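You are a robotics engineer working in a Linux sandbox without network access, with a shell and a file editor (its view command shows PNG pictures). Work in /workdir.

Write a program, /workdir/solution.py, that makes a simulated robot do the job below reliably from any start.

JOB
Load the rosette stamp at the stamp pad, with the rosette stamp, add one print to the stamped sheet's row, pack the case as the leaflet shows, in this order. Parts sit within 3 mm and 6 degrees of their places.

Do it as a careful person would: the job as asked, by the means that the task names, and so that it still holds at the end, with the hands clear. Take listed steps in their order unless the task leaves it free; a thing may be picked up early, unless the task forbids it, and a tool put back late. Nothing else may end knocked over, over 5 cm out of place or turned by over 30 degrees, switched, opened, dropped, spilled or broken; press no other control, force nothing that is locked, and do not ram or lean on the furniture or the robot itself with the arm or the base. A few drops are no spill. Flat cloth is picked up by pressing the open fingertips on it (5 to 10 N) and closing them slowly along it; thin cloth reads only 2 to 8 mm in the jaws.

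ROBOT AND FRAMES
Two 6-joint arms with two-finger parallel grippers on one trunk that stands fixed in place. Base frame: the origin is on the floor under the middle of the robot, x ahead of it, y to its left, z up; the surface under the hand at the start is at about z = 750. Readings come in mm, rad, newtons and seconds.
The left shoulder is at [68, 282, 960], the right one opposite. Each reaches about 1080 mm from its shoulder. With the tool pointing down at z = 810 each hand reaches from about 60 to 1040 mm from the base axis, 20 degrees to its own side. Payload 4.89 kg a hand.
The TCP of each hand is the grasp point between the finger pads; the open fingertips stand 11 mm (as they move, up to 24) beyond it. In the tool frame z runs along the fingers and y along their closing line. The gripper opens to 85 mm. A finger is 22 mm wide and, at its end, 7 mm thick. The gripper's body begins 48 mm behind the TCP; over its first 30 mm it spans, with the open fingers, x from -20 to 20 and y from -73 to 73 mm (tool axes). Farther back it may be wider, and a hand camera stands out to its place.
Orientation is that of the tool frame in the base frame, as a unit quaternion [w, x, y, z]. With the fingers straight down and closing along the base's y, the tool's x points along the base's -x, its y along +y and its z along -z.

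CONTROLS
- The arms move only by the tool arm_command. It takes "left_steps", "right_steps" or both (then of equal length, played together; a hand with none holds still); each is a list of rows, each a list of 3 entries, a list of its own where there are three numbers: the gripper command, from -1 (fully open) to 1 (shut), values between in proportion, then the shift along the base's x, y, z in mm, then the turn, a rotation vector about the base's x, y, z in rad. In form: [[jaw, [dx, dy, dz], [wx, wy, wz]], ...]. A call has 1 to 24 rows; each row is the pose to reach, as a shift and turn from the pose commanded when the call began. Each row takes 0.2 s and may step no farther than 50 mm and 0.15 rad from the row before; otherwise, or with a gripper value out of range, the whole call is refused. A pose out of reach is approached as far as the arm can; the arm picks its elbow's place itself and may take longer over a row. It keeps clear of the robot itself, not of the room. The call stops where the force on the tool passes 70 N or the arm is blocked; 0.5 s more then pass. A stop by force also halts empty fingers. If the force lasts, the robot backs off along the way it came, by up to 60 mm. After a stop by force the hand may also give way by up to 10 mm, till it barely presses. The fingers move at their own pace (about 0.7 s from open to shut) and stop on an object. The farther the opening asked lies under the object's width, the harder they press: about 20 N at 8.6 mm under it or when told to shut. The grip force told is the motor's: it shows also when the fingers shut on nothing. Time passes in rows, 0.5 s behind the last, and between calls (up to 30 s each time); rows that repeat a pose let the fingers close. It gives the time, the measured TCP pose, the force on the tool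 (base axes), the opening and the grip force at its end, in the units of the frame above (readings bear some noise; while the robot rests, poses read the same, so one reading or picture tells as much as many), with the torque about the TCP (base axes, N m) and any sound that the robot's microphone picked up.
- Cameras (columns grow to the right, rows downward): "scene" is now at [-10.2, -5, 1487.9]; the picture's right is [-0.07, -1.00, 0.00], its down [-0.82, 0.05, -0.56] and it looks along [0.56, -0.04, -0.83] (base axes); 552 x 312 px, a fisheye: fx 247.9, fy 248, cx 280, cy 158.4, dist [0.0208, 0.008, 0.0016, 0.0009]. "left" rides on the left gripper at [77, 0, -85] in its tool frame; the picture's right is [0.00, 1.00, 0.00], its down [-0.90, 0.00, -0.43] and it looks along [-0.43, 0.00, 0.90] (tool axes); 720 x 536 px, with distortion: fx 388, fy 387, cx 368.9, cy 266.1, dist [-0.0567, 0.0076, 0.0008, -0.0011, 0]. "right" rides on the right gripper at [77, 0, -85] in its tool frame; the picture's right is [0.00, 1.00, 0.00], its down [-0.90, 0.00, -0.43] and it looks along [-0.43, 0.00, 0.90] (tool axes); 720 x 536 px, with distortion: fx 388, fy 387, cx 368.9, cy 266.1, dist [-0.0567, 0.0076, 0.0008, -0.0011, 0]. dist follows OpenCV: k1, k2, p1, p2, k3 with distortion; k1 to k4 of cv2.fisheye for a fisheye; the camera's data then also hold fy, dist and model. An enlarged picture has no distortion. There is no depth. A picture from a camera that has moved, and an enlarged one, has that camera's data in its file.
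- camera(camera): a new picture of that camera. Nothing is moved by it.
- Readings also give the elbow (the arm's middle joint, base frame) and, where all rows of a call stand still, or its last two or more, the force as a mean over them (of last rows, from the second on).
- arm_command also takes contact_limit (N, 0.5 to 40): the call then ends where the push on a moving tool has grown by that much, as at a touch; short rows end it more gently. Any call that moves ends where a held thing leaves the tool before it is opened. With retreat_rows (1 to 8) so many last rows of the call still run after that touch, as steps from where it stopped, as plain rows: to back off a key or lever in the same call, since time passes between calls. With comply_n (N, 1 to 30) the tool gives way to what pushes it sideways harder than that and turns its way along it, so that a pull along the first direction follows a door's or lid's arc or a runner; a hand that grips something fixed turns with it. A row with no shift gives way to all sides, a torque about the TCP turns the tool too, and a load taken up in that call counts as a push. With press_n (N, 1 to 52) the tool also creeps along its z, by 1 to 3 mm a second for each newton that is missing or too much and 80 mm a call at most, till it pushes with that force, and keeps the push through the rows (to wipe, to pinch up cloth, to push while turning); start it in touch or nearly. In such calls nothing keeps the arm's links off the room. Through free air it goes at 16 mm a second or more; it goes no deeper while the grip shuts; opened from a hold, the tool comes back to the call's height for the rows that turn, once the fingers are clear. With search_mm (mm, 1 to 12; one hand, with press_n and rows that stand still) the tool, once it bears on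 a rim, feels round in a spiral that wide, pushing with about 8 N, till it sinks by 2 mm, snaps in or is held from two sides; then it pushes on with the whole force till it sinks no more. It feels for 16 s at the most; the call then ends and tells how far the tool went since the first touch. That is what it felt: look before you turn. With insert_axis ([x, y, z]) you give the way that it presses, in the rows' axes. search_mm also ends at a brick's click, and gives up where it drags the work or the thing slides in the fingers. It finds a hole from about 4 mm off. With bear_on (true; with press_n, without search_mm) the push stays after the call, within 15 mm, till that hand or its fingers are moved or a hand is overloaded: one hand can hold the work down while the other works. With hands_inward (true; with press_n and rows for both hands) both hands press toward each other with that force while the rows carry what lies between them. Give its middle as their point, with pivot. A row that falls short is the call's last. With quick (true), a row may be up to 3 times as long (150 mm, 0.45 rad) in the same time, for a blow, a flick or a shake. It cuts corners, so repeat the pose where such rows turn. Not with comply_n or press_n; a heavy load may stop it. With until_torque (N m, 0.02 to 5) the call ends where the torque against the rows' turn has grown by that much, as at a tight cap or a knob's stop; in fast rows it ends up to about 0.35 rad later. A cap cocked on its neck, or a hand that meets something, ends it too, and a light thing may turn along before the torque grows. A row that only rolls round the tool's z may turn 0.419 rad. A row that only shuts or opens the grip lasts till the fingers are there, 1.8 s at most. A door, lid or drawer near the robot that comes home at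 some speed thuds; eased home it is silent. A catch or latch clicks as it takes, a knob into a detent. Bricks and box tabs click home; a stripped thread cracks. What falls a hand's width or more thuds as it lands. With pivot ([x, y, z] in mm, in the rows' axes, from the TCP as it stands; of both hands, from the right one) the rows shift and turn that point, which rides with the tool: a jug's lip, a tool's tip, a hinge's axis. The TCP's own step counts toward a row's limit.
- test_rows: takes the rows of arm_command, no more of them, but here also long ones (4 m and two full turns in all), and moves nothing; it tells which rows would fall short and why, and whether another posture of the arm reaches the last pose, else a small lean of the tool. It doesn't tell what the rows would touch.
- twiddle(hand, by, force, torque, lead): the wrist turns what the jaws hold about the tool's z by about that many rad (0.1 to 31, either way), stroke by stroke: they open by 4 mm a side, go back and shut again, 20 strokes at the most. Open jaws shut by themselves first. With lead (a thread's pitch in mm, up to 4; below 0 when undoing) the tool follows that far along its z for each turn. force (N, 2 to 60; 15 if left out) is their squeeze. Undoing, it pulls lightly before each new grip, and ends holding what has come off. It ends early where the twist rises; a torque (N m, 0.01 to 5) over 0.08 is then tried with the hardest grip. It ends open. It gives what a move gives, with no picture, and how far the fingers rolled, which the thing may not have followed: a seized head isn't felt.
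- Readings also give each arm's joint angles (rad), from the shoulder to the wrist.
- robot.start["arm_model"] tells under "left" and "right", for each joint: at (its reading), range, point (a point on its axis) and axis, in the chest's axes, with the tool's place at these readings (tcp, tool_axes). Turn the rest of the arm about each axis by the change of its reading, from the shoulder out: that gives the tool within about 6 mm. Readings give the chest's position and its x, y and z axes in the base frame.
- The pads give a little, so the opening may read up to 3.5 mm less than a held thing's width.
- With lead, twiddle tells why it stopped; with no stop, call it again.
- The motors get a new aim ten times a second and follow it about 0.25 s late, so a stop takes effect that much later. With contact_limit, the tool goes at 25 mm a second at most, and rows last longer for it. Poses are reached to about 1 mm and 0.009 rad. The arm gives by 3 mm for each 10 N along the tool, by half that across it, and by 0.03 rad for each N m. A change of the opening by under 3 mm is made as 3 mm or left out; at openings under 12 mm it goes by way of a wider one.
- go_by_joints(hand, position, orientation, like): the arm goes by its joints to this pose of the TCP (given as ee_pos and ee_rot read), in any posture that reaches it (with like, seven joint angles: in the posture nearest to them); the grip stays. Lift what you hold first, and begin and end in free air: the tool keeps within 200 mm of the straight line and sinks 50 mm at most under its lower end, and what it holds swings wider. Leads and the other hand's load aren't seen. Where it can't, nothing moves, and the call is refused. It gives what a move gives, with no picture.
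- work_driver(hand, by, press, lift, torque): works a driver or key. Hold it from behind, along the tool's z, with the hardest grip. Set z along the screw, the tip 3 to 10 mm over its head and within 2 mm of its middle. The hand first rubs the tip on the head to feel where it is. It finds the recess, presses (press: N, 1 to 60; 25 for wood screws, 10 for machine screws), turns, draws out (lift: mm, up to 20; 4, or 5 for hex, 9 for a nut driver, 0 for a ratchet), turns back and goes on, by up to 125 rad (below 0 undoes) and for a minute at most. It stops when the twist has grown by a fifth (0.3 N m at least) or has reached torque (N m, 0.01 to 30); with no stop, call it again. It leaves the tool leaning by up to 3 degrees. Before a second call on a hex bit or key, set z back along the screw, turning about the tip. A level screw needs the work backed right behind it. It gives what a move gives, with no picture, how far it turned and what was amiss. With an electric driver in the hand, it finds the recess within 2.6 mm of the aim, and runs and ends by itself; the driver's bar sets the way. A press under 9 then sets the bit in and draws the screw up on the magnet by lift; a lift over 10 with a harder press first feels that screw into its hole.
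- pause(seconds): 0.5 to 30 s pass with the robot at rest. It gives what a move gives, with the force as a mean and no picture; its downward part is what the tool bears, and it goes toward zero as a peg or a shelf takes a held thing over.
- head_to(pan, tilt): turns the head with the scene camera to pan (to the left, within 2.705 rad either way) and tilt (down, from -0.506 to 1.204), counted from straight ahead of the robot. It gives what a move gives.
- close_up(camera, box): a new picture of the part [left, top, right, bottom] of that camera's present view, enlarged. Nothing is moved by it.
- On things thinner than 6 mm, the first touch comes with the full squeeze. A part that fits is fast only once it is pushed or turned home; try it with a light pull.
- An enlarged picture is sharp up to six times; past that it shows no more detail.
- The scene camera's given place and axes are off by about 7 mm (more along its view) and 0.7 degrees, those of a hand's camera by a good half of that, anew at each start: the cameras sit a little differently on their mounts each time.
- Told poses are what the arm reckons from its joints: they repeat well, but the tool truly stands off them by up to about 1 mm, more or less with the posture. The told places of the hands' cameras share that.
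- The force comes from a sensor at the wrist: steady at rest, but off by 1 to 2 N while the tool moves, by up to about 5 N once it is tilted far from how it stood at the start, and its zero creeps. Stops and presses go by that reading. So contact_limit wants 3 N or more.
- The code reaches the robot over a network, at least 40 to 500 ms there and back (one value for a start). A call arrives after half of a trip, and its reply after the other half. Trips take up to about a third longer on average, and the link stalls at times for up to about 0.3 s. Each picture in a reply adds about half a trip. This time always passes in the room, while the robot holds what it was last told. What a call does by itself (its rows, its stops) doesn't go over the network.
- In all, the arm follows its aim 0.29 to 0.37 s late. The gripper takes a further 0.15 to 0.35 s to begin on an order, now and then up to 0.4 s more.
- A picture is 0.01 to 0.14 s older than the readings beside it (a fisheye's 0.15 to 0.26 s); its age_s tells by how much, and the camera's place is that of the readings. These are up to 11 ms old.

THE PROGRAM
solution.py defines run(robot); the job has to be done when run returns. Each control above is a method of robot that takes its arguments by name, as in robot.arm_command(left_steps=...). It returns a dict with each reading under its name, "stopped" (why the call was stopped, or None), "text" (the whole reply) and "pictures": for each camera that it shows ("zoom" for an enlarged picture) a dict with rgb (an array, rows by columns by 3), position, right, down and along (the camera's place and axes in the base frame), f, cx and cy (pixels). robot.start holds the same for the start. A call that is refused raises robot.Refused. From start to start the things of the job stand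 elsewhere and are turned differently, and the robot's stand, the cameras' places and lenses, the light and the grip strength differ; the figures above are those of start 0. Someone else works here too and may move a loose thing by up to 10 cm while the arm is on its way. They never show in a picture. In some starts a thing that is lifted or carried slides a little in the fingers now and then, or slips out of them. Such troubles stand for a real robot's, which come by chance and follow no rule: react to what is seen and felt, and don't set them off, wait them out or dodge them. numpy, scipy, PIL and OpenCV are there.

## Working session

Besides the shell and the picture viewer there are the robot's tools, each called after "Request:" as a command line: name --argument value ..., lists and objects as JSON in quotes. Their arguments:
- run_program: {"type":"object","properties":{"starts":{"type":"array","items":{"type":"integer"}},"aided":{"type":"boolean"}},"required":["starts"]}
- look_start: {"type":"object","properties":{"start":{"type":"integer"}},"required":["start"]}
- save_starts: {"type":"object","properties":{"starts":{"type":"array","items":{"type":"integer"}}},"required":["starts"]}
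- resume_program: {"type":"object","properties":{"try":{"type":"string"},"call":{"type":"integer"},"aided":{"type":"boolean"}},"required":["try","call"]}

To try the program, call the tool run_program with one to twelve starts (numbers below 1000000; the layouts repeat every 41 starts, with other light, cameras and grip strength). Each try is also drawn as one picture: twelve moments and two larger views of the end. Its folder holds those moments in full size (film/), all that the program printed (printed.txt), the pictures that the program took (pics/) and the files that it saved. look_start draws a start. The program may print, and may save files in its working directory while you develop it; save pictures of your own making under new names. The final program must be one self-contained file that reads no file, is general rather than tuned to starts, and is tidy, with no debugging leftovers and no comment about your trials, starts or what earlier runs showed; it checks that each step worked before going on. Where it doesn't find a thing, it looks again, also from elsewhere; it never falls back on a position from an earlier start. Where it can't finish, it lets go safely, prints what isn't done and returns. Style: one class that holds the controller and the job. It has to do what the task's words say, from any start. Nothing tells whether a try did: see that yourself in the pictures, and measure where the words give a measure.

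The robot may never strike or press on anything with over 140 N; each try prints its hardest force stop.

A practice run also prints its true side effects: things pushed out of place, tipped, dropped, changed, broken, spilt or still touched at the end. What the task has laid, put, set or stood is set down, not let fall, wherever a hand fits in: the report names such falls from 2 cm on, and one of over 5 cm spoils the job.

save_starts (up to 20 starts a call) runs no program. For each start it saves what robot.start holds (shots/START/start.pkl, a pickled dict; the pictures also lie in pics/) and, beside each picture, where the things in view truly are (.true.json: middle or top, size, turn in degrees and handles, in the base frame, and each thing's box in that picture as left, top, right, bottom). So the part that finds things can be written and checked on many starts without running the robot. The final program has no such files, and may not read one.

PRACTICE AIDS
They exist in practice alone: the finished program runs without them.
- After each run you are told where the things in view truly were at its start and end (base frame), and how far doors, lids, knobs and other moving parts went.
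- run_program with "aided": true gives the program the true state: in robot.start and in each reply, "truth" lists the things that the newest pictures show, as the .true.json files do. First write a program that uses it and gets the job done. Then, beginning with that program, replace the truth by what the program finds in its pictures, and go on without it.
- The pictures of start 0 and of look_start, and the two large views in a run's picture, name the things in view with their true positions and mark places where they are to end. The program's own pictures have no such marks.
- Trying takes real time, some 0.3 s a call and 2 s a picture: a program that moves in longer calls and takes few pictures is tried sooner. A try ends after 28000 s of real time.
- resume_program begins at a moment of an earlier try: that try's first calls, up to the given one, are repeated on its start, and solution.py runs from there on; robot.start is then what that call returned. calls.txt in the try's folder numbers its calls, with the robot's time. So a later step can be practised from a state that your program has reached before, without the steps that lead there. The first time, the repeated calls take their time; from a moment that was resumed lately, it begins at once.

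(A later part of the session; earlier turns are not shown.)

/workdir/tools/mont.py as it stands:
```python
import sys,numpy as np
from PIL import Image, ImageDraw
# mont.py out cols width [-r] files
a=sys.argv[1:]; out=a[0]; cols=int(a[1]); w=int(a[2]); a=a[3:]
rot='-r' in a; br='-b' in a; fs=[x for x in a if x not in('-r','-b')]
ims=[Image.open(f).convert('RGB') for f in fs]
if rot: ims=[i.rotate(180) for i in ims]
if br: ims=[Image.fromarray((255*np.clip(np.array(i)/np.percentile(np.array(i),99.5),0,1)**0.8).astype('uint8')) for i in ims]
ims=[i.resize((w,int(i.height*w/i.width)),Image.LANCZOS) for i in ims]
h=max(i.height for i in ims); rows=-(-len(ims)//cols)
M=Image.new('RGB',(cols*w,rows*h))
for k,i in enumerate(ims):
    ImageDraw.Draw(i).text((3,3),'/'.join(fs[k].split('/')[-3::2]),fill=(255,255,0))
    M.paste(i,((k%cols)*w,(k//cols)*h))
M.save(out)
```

View /tmp/m1.png

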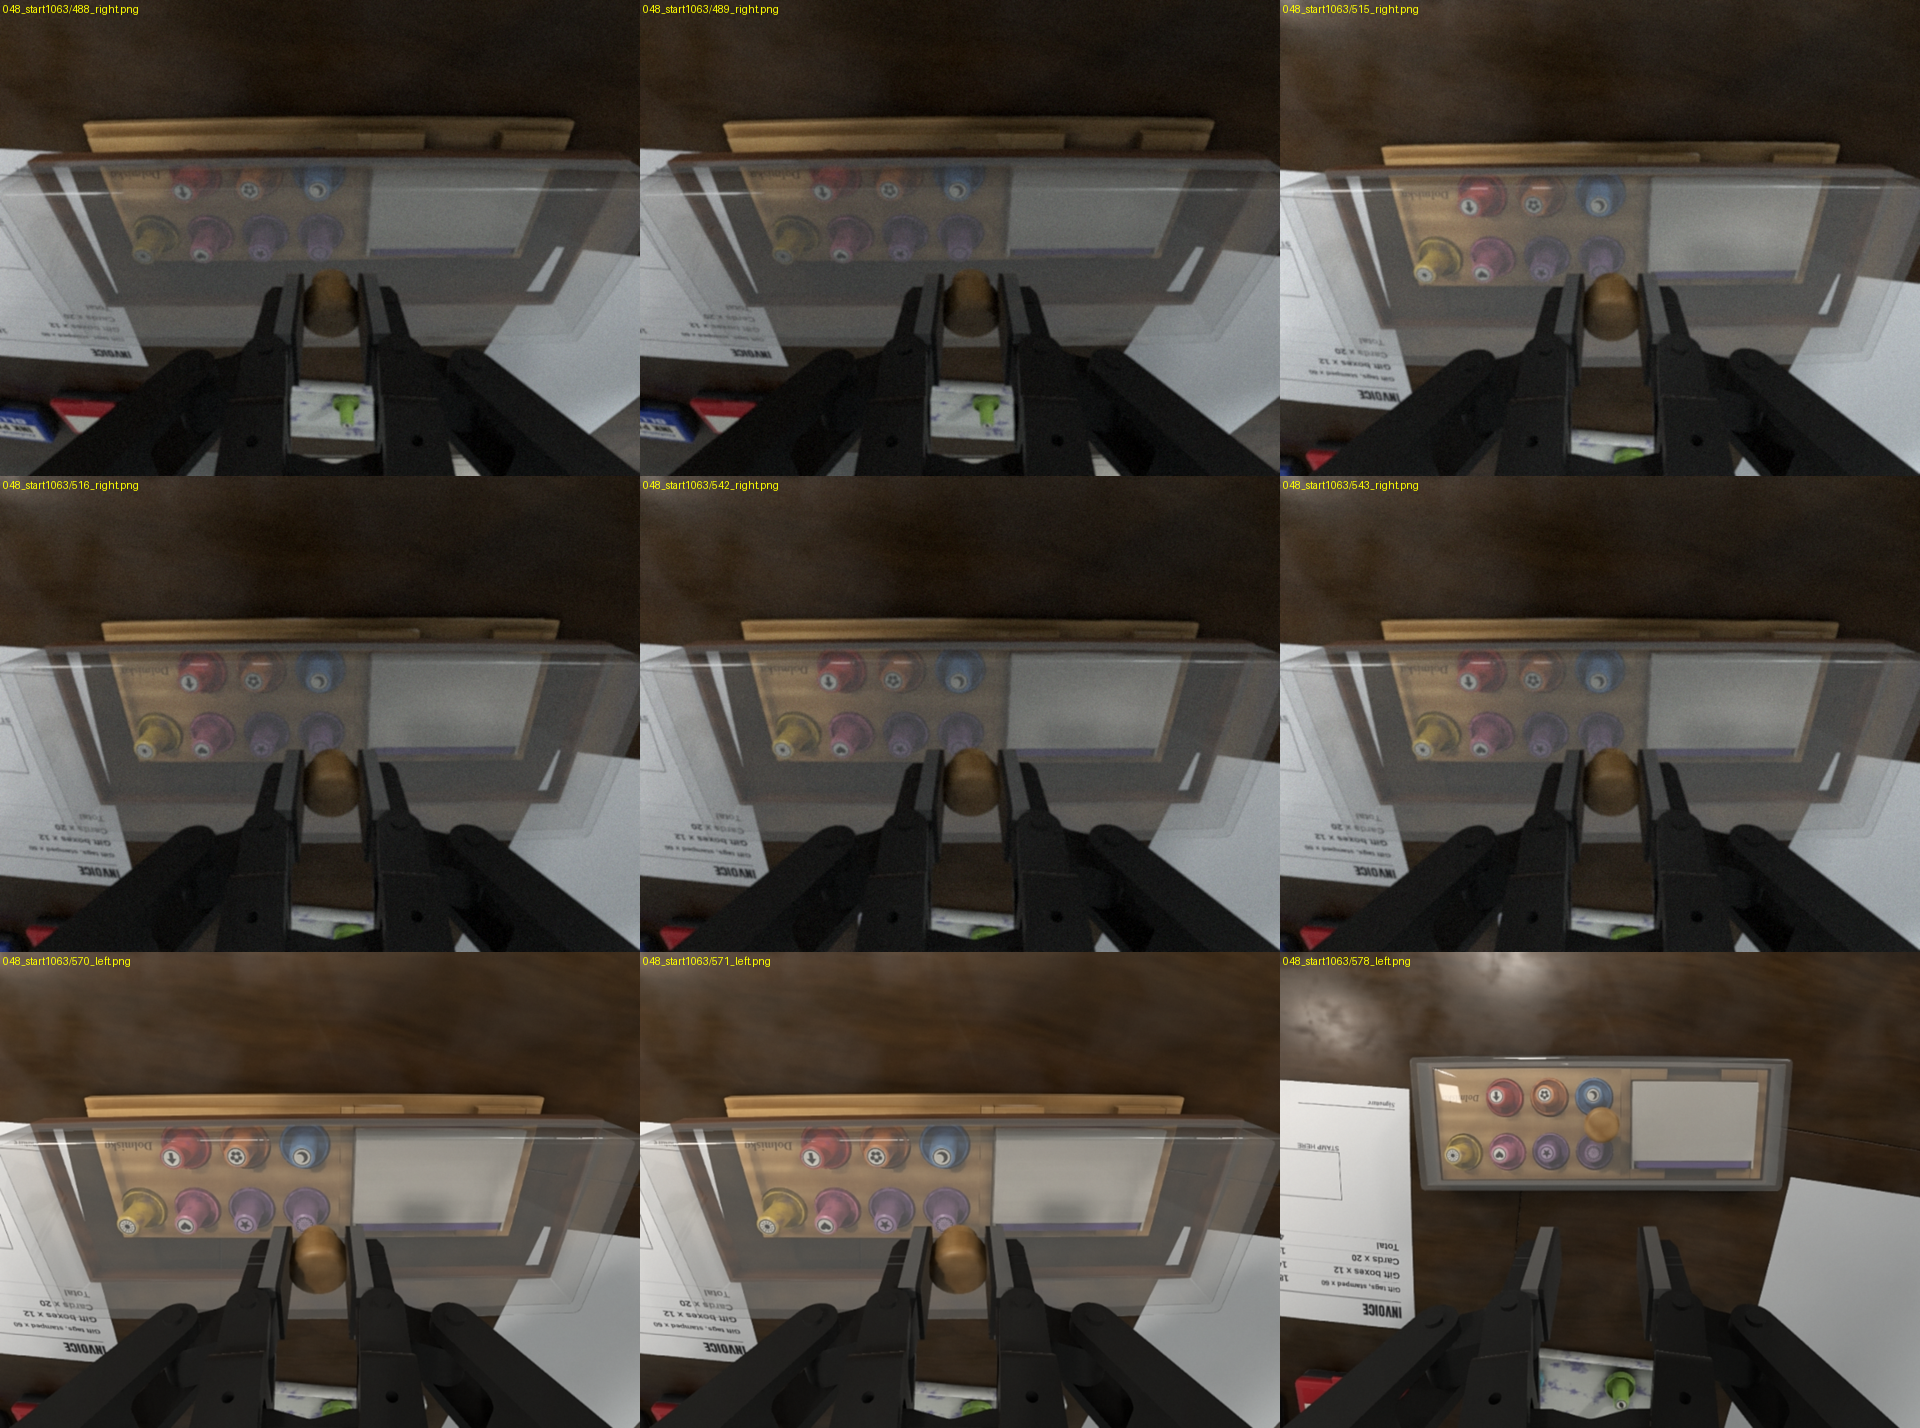

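```bash
cd /workdir; python3 tools/mont.py /tmp/m2.png 3 640 runs/048_start1065/pics/{154_left,156_zoom,159_zoom,165_zoom,171_zoom,175_zoom}.png; python3 tools/mont.py /tmp/m3.png 2 900 runs/048_start1064/pics/{354_zoom,356_zoom}.png runs/048_start1064/pics/{353_right,380_right}.png; wc -l runs/048_start1063/calls.txt; ls runs/048_start1063/
```

```text
520 runs/048_start1063/calls.txt
calls.txt
film
film.png
pics
printed.txt
solution.py
```

View /tmp/m2.png

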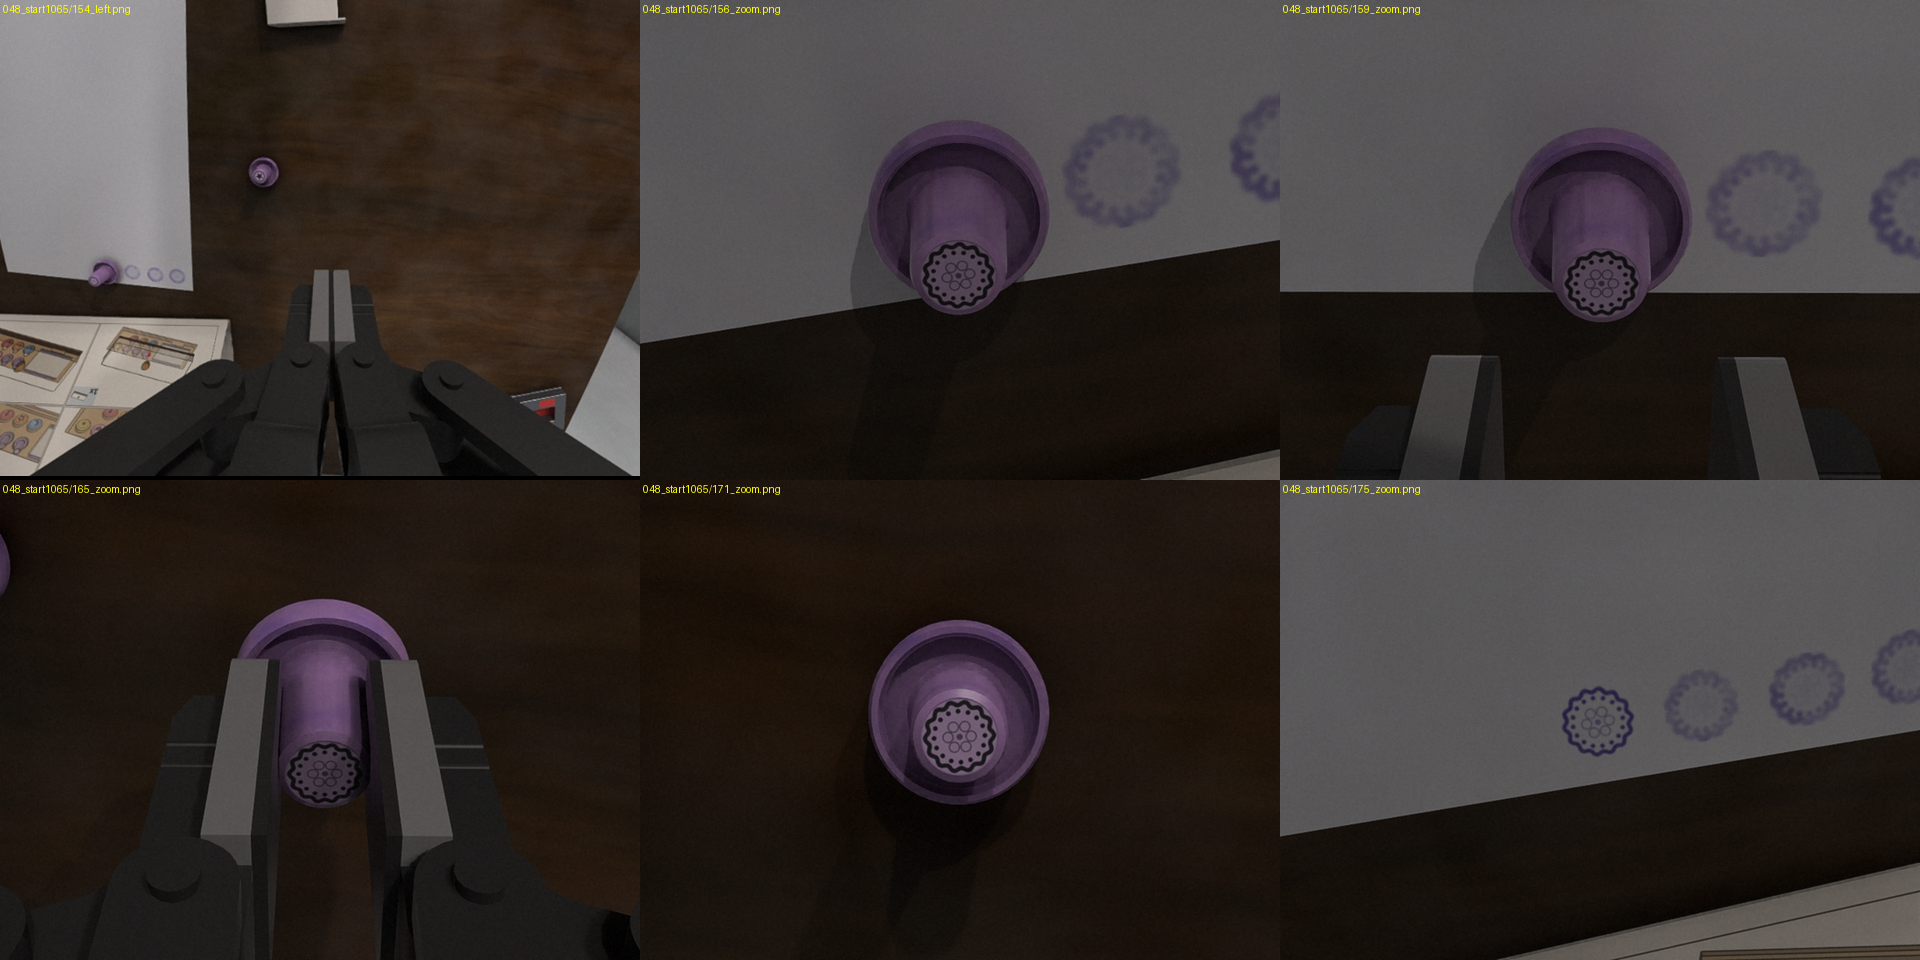

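View /tmp/m3.png

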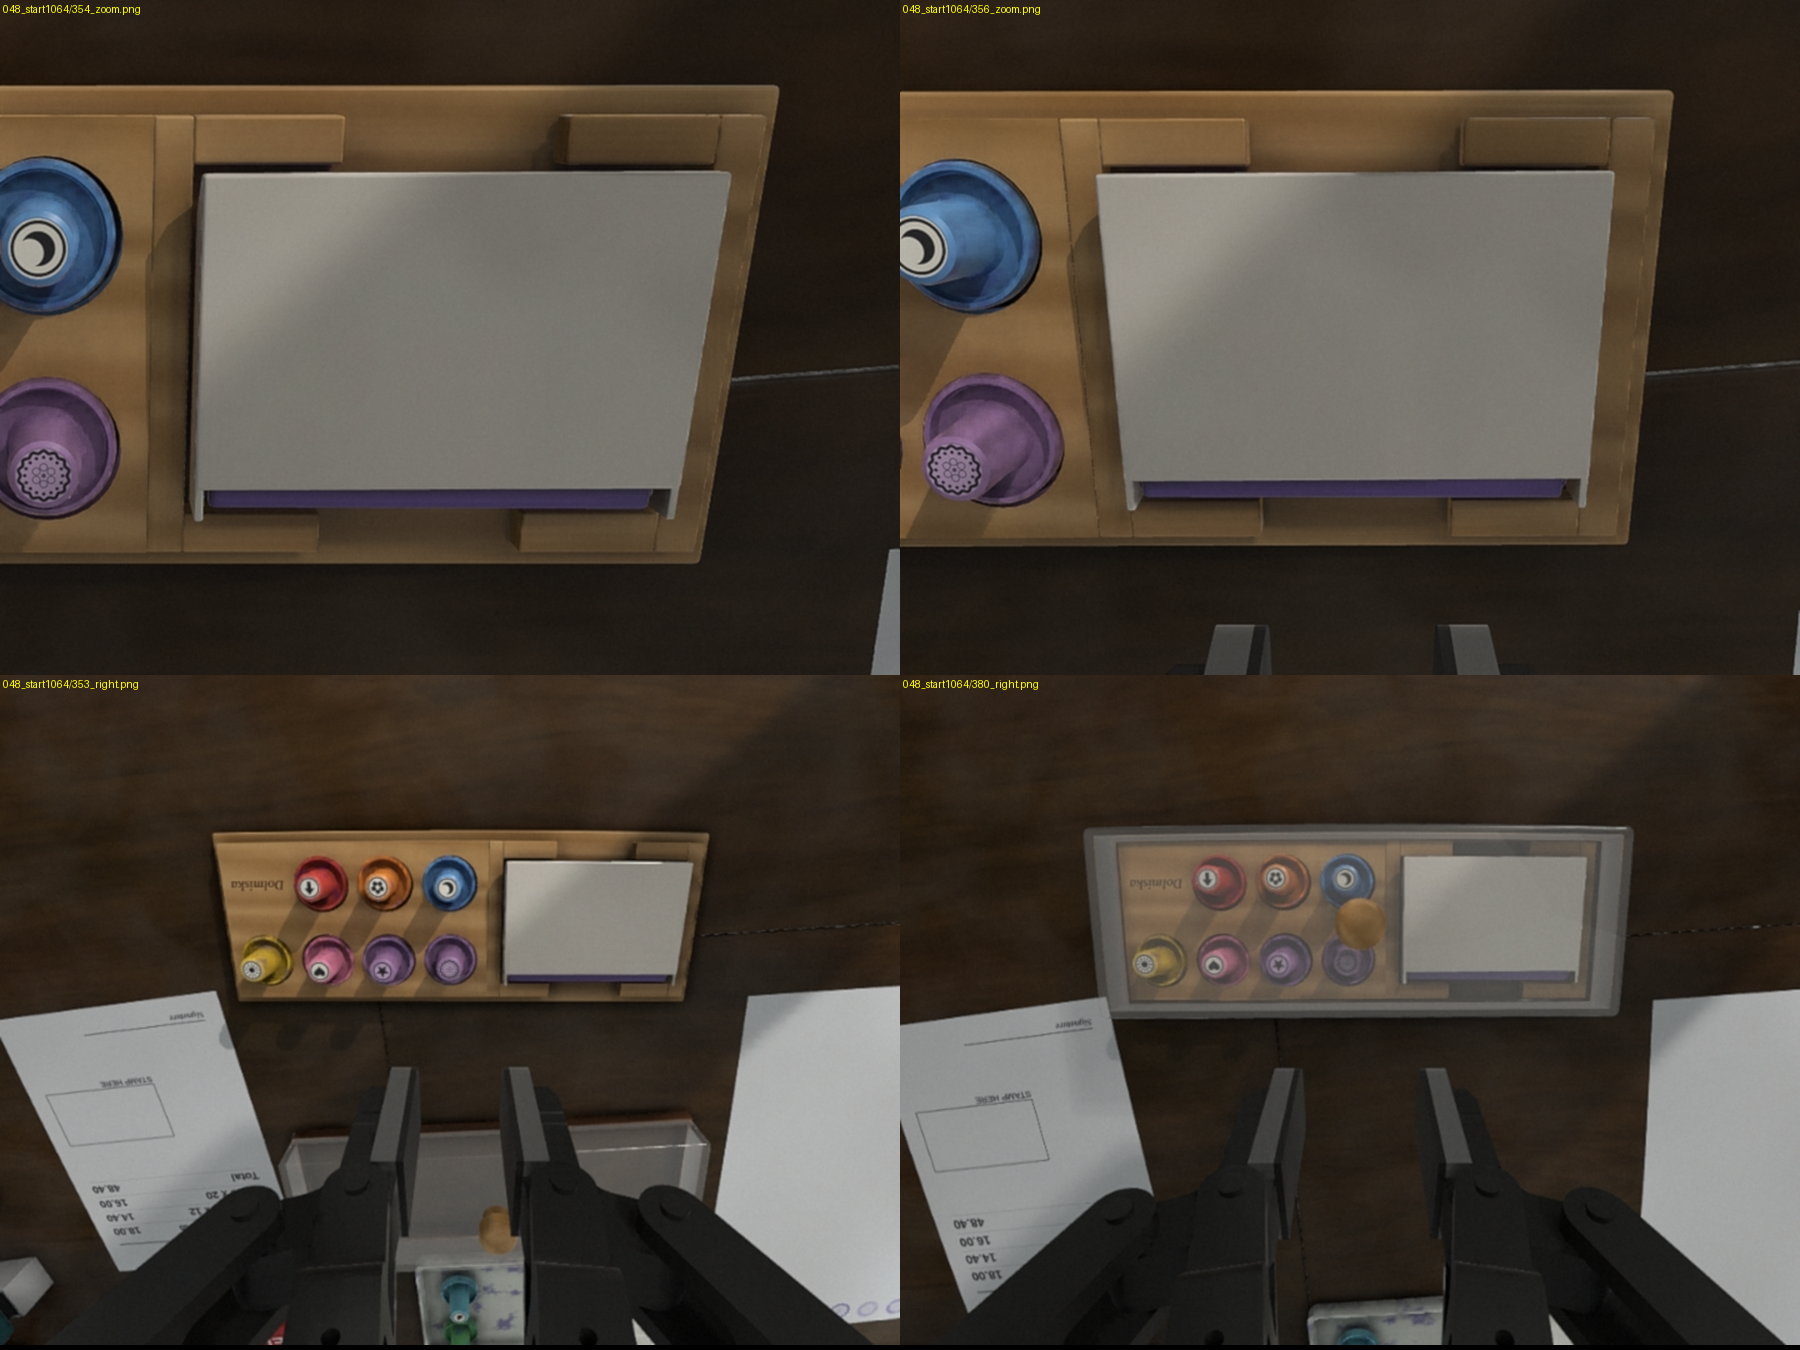

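```bash
cd /workdir; cat src/c_pictures.py; cat /tmp/o.py
```

```text
# ---------------------------------------------------------------- pictures

def corrected(view, optics):
    """A view whose camera is shifted, turned and given another focal length by seven numbers."""
    camera, focal = view.told @ offset(optics[:6]), view.told_focal * (1 + optics[6])
    return Record(**{**vars(view), "camera": camera, "focal": focal})


def project(view, points):
    """The pixels at which points of the base frame show."""
    local = transform(inverse(view.camera), points)
    x, y = (local[..., k] / np.maximum(local[..., 2], 5.0) for k in (0, 1))
    k1, k2, p1, p2, k3 = view.distortion
    r2 = x * x + y * y
    radial = 1 + r2 * (k1 + r2 * (k2 + r2 * k3))
    bent = np.stack([x * radial + 2 * p1 * x * y + p2 * (r2 + 2 * x * x),
                     y * radial + 2 * p2 * x * y + p1 * (r2 + 2 * y * y)], axis=-1)
    return bent * view.focal + view.centre


def sample(image, pixels):
    pixels = np.clip(pixels, -100, 10000).astype(np.float32)
    return cv2.remap(image, pixels[..., 0], pixels[..., 1], cv2.INTER_LINEAR)


def tones(rgb):
    """Log brightness and two log colour ratios, of which shadows change little but the first."""
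    red, green, blue = np.moveaxis(np.log(np.asarray(rgb, np.float32) + 3), -1, 0)
    return np.stack([(red + green + blue) / 3, red - green, blue - green], axis=-1)


def white_balance(view):
    """The gains that make the grey gripper in a picture look grey."""
    grey = view.rgb[cv2.erode(1 - view.clear, np.ones((21, 21))) > 0].mean(axis=0)
    return grey.mean() / grey


def rectify(view, plane, half, grain):
    """The picture laid on a square of a plane's x and y, and where it shows that plane."""
    steps = np.arange(-round(half / grain), round(half / grain) + 1) * grain
    x, y = np.meshgrid(steps, steps)
    pixels = project(view, transform(plane, np.dstack([x, y, 0 * x])))
    shrink = grain * view.focal[0] / np.linalg.norm(view.camera[:3, 3] - plane[:3, 3])
    image = cv2.GaussianBlur(view.rgb, (0, 0), max(0.3, 0.4 * shrink))
    return sample(image, pixels), sample(view.clear, pixels) > 0.99


def peaks(score, count, spacing):
    """The highest separate peaks of a square map, as (score, cells from its middle, index)."""
    score, middle, found = score.copy(), (len(score) - 1) / 2, []
    for _ in range(count):
        row, column = np.unravel_index(np.argmax(score), score.shape)
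        found.append((score[row, column], np.array([column - middle, row - middle]), (row, column)))
        cv2.circle(score, (int(column), int(row)), int(spacing), -1.0, -1)
    return found


def match(image, pattern, mask, angles):
    """For each place of a square pattern in the image, its best correlation over the angles, and that angle."""
    middle = (len(pattern) - 1) // 2
    best, best_angle = -1.0, 0.0
    for angle in angles:
        turn = cv2.getRotationMatrix2D((middle, middle), -np.degrees(angle), 1.0)
        template, counted = (cv2.warpAffine(layer, turn, mask.shape, borderMode=cv2.BORDER_REPLICATE)
                             for layer in (pattern, mask))
        score = cv2.matchTemplate(image, template, cv2.TM_CCOEFF_NORMED, mask=(counted > 0.5).astype(np.uint8))
        score[~(np.abs(score) <= 1)] = 0
        best, best_angle = np.maximum(best, score), np.where(score > best, angle, best_angle)
    return best, best_angle


def painted(layers, half, grain, ground):
    """A square picture of layers of (outlines, colour) on a plain ground."""
    middle = round(half / grain)
    side = 2 * middle + 1
    fine = np.full((4 * side, 4 * side, np.size(ground)), ground, np.float32)
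    for outlines, colour in layers:
        for outline in outlines:
            corners = np.round(((outline / grain + middle) * 4 + 1.5) * 16).astype(np.int32)
            cv2.fillPoly(fine, [corners], np.ravel(colour).astype(float).tolist(), cv2.LINE_8, 4)
    return cv2.resize(fine, (side, side), interpolation=cv2.INTER_AREA)


def label_places(view, plane, radius):
    """Poses on a plane, within a radius of its origin, at which a label's ring shows, the nearest first."""
    grain = 0.2
    brightness = tones(rectify(view, plane, radius + 5.4, grain)[0])[..., 0]
    lines = cv2.morphologyEx(brightness, cv2.MORPH_BLACKHAT, cv2.getStructuringElement(cv2.MORPH_ELLIPSE, (7, 7)))
    ring = painted([([circle(LABEL)], 1), ([circle(0.872 * LABEL)], 0)], 5.4, grain, 0)
    mask = painted([([circle(5.4)], 1), ([circle(3.3)], 0)], 5.4, grain, 0)
    score = match(cv2.GaussianBlur(lines, (0, 0), 1.2), cv2.GaussianBlur(ring, (0, 0), 1.2), mask, [0.0])[0]
    places = [cells * grain for value, cells, _ in peaks(score, 3, 8 / grain) if value > 0.4]
    return [plane @ pose(*place) for place in sorted(places, key=np.linalg.norm)]


def read_emblem(view, label, name):
    """How well a stamp's emblem matches the picture at a label, and the label's pose turned the least to suit it."""
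    def details(image):
        return cv2.GaussianBlur(image, (0, 0), 1.2) - cv2.GaussianBlur(image, (0, 0), 4.0)

    grain, half = LABEL / 40, 180 // FOLDS[name]
    darkness = -tones(rectify(view, label, 1.3 * LABEL, grain)[0])[..., 0]
    pattern, disc = (painted(layers, 1.2, 1 / 40, 0) for layers in (emblem(name), [([circle(1)], 1)]))
    score, angle = match(details(darkness), details(pattern), disc, np.radians(np.arange(-half, half)))
    best, cells, index = peaks(score, 1, 1)[0]
    return best, label @ pose(*(cells * grain), 0, angle[index])


def likeness(image, colour):
    """For each pixel, from 0 to 1, how near its hue is to a colour's; deep shadows do not count."""
    seen = tones(image)
    return np.exp(-np.sum((seen - tones(colour))[..., 1:] ** 2, axis=-1) / 0.06) * np.clip(seen[..., 0] - 2.7, 0, 1)


def sketch_places(view, model, middle, radius):
    """Poses near the middle at which the picture resembles a thing's sketch, the best first."""
    grain, balance = 3.0, np.float32([1, 2, 2])
    image, shown = rectify(view, pose(*middle[:2], DESK + 0.6 * model.height), radius + model.radius + 3 * grain, grain)
    if not shown.any():
        return []
    image = tones(image) * balance
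    image[~shown] = np.median(image[shown], axis=0)
    layers = [([outline], colour) for outline, colour in model.sketch]
    pattern = tones(painted(layers, model.radius + 3 * grain, grain, DESK_COLOUR)) * balance
    mask = cv2.dilate(painted([([model.sketch[0][0]], 1)], model.radius + 3 * grain, grain, 0), np.ones((7, 7)))
    score, angle = match(image, pattern, mask, turns(72))
    return [pose(*(middle[:2] + cells * grain), DESK, angle[index])
            for value, cells, index in peaks(score, 2, 12) if value > 0.2]


def colour_places(view, colour, middle, radius, height=14):
    """Poses near the middle at which the picture has a stamp-sized patch of a colour, the best first."""
    grain = 1.5
    image, shown = rectify(view, pose(*middle[:2], DESK + height), radius, grain)
    inner, outer = (painted([([circle(size)], 1)], 30, grain, 0) for size in (12, 28))
    outer -= painted([([circle(20)], 1)], 30, grain, 0)
    score = cv2.filter2D(likeness(image, colour) * shown, -1, inner / inner.sum() - 1.5 * outer / outer.sum())
    return [pose(*(middle[:2] + cells * grain), DESK) for value, cells, _ in peaks(score, 6, 14) if value > 0.15]


def model_edges(view, model, where, screens):
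    """The points of a thing's outline and marks that should show, their directions and colour steps."""
    eye = transform(inverse(where), view.camera[:3, 3])
    groups = []
    for parts, step in model.bodies:
        for part in parts:
            pixels = project(view, transform(where, part.corners)).astype(np.float32)
            points, directions = along(part.corners[cv2.convexHull(pixels, False, True, False)[:, 0]], model.spacing)
            outward = np.cross(points - eye, directions)
            beside = points + 0.15 * outward / np.linalg.norm(outward, axis=1, keepdims=True)
            shown = ~np.any([pierces(other, eye, beside, 0.0, end=9.0) for other in parts], axis=0)
            groups.append((points[shown], directions[shown], np.tile(step, (shown.sum(), 1))))
    for printed in model.marks:
        points, directions = along(printed.loop, 0.7 * model.spacing)
        shown = np.ones(len(points), bool)
        if printed.window is not None:
            at_deck = points + (eye - points) * (DECK - points[:, 2:]) / (eye[2] - points[:, 2:])
            window = printed.window.astype(np.float32)
            shown = np.array([cv2.pointPolygonTest(window, tuple(point[:2]), False) > 0 for point in at_deck])
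        groups.append((points[shown], directions[shown], np.tile(printed.step, (shown.sum(), 1))))
    points, directions, steps = (np.vstack(column) for column in zip(*groups))
    shown = sample(view.clear, project(view, transform(where, points))[None])[0] > 0.99
    for screen, place in screens:
        local = inverse(place) @ where
        for part in screen.parts:
            shown &= ~pierces(part, transform(local, eye), transform(local, points), 0.3)
    return points[shown], directions[shown], steps[shown]


def seen_edges(view, model, where, screens, reach):
    """For each model edge point, the likeliest edge of the picture within reach of it."""
    points, directions, steps = model_edges(view, model, where, screens)
    if len(points) < 12:
        return None
    pixels = project(view, transform(where, points))
    tangents = project(view, transform(where, points + 0.1 * directions)) - pixels
    tangents /= np.linalg.norm(tangents, axis=1, keepdims=True)
    inward = np.c_[tangents[:, 1], -tangents[:, 0]]
    scale = view.focal[0] / np.linalg.norm(view.camera[:3, 3] - where[:3, 3])
    span = max(reach * scale, 2.0)
    places = np.linspace(-1.5, 1.5, 49) * span
    blur = max(0.7, span / 8)
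    image = cv2.GaussianBlur(view.rgb, (0, 0), 0.7 * blur)
    across = pixels[:, None] + places[:, None] * inward[:, None]
    profile = sum(sample(image, across + k * 2 * blur * tangents[:, None]) for k in (-1, 0, 1)) / 3
    cell = places[1] - places[0]
    slope = gaussian_filter1d(profile, 0.7 * blur / cell, axis=1, order=1) * blur / cell
    strength = np.where(steps.any(axis=1)[:, None], np.einsum("nsk,nk->ns", slope, steps),
                        np.linalg.norm(slope, axis=2))
    before, here, after = strength[:, :-2], strength[:, 1:-1], strength[:, 2:]
    merit = np.where((here >= before) & (here > after), here, 0) * np.exp(-(places[1:-1] / span) ** 2)
    best = np.arange(len(points)), merit.argmax(axis=1)
    shift = 0.5 * (before - after)[best] / np.minimum((before - 2 * here + after)[best], -1e-6)
    found = pixels + (places[1:-1][best[1]] + cell * np.clip(shift, -1, 1))[:, None] * inward
    contrast = merit[best] / (profile.mean(axis=(1, 2)) + 15)
    return Record(view=view, points=points, directions=directions, found=found, inward=inward, scale=scale,
                  weight=np.clip(contrast / 0.03 - 0.3, 0, 1))


def misfit(edges, view, where):
    """How far, in mm, the edges seen lie from those of the thing at a pose."""
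    return np.sum((project(view, transform(where, edges.points)) - edges.found) * edges.inward, axis=1) / edges.scale


def solve(errors, weight, start, spread, tolerance):
    """Robust least squares over parameters that are expected within their spread of zero."""
    values = np.array(start, float)
    free = np.flatnonzero(spread)
    for _ in range(5):
        error = errors(values)
        slopes = np.array([errors(values + 0.01 * spread * (np.arange(len(values)) == k)) - error
                           for k in free]).T / 0.01
        trust = weight / (1 + (error / tolerance) ** 2) ** 2 / (3 * tolerance) ** 2
        normal = slopes.T @ (slopes * trust[:, None]) + np.eye(len(free))
        values[free] -= spread[free] * np.linalg.solve(normal, slopes.T @ (trust * error) + values[free] / spread[free])
    return values


def fit_shape(view, model, guess, spread, scopes, screens=(), frame=None):
    """Fit a shape to the edges within ever smaller scopes of it. It may shift and turn in the frame (else its
    own) by about the spread. Gives its pose and the share of its edges that the picture bears out,
    which counts as none if only those that run one way are."""
    frame = guess if frame is None else frame
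    inner = inverse(frame) @ guess
    values, edges = np.zeros(6), None
    for scope in scopes:
        edges = seen_edges(view, model, frame @ offset(values) @ inner, screens, scope)
        if edges is None:
            return guess, 0.0
        values = solve(lambda v: misfit(edges, view, frame @ offset(v) @ inner), edges.weight,
                       values, spread, max(scope / 2, 0.7 / edges.scale))
    where = frame @ offset(values) @ inner
    borne_out = edges.weight * (np.abs(misfit(edges, view, where)) < max(0.4, 1.0 / edges.scale))
    expected, crosswise = (np.linalg.eigvalsh(edges.directions.T * share @ edges.directions)[1]
                           for share in (1.0, borne_out))
    return where, np.mean(borne_out) if crosswise > min(4, 0.3 * expected - 1) else 0.0
import sys,json,pickle,numpy as np,cv2
sys.path.insert(0,'/workdir')
from solution import *
class R:
    Refused=Exception
    start=pickle.load(open('/workdir/shots/0/start.pkl','rb'))
f=sys.argv[1]; c=json.load(open(f[:-4]+'.json')); c['rgb']=cv2.imread(f)[...,::-1]
j=StampJob(R()); j.gains['left']=1.0
down,along=np.array(c['down']),np.array(c['along']); a=np.arctan2(.43,.9)
z=along*np.cos(a)-down*np.sin(a); y=np.array(c['right']); Rm=Rotation.from_matrix(np.c_[np.cross(y,z),y,z])
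q=Rm.as_quat(); j.state['left_ee_rot']=[q[3],*q[:3]]; j.state['left_ee_pos']=np.array(c['position'])-Rm.apply(CAMERA_PLACE); j.state['left_opening']=63.2
v=j.as_view('left',c); tool=j.tool('left')
grip=[g for g in SHAPES['lid'].grips if abs(g[0,3]+51.5)<.1 and g[1,1]>.99][0]
guess=tool@inverse(grip); pads=tool@pose(z=15)
starts=tipped(guess,pads,[(0,p) for p in (0,-.12,.12,-.24,.24)])
for s in starts:
    for reach in (1.5,4,8):
        w,k=j.fit(v,'lid',s,2*IN_JAWS,reach,pads); e=inverse(guess)@w
        print(e[:3,3].round(1),round(k,2),end=' | ')
    print()
w,k=j.best_fit(v,'lid',starts,2*IN_JAWS,(1.5,4,8),pads)
im=cv2.resize(np.clip(cv2.imread(f)*1.3,0,255).astype('u1'),None,fx=1.5,fy=1.5)
for m,col in((guess,(0,255,0)),(w,(0,0,255))):
    P=model_edges(v,SHAPES['lid'],m,[])[0]
    for p in project(v,transform(m,P) if np.abs(P).max()<100 else P): cv2.circle(im,tuple((p*1.5).astype(int)),1,col,-1)
im[cv2.resize(v.clear,None,fx=1.5,fy=1.5)<.5]//=2
cv2.imwrite('/tmp/m.png',im)
```

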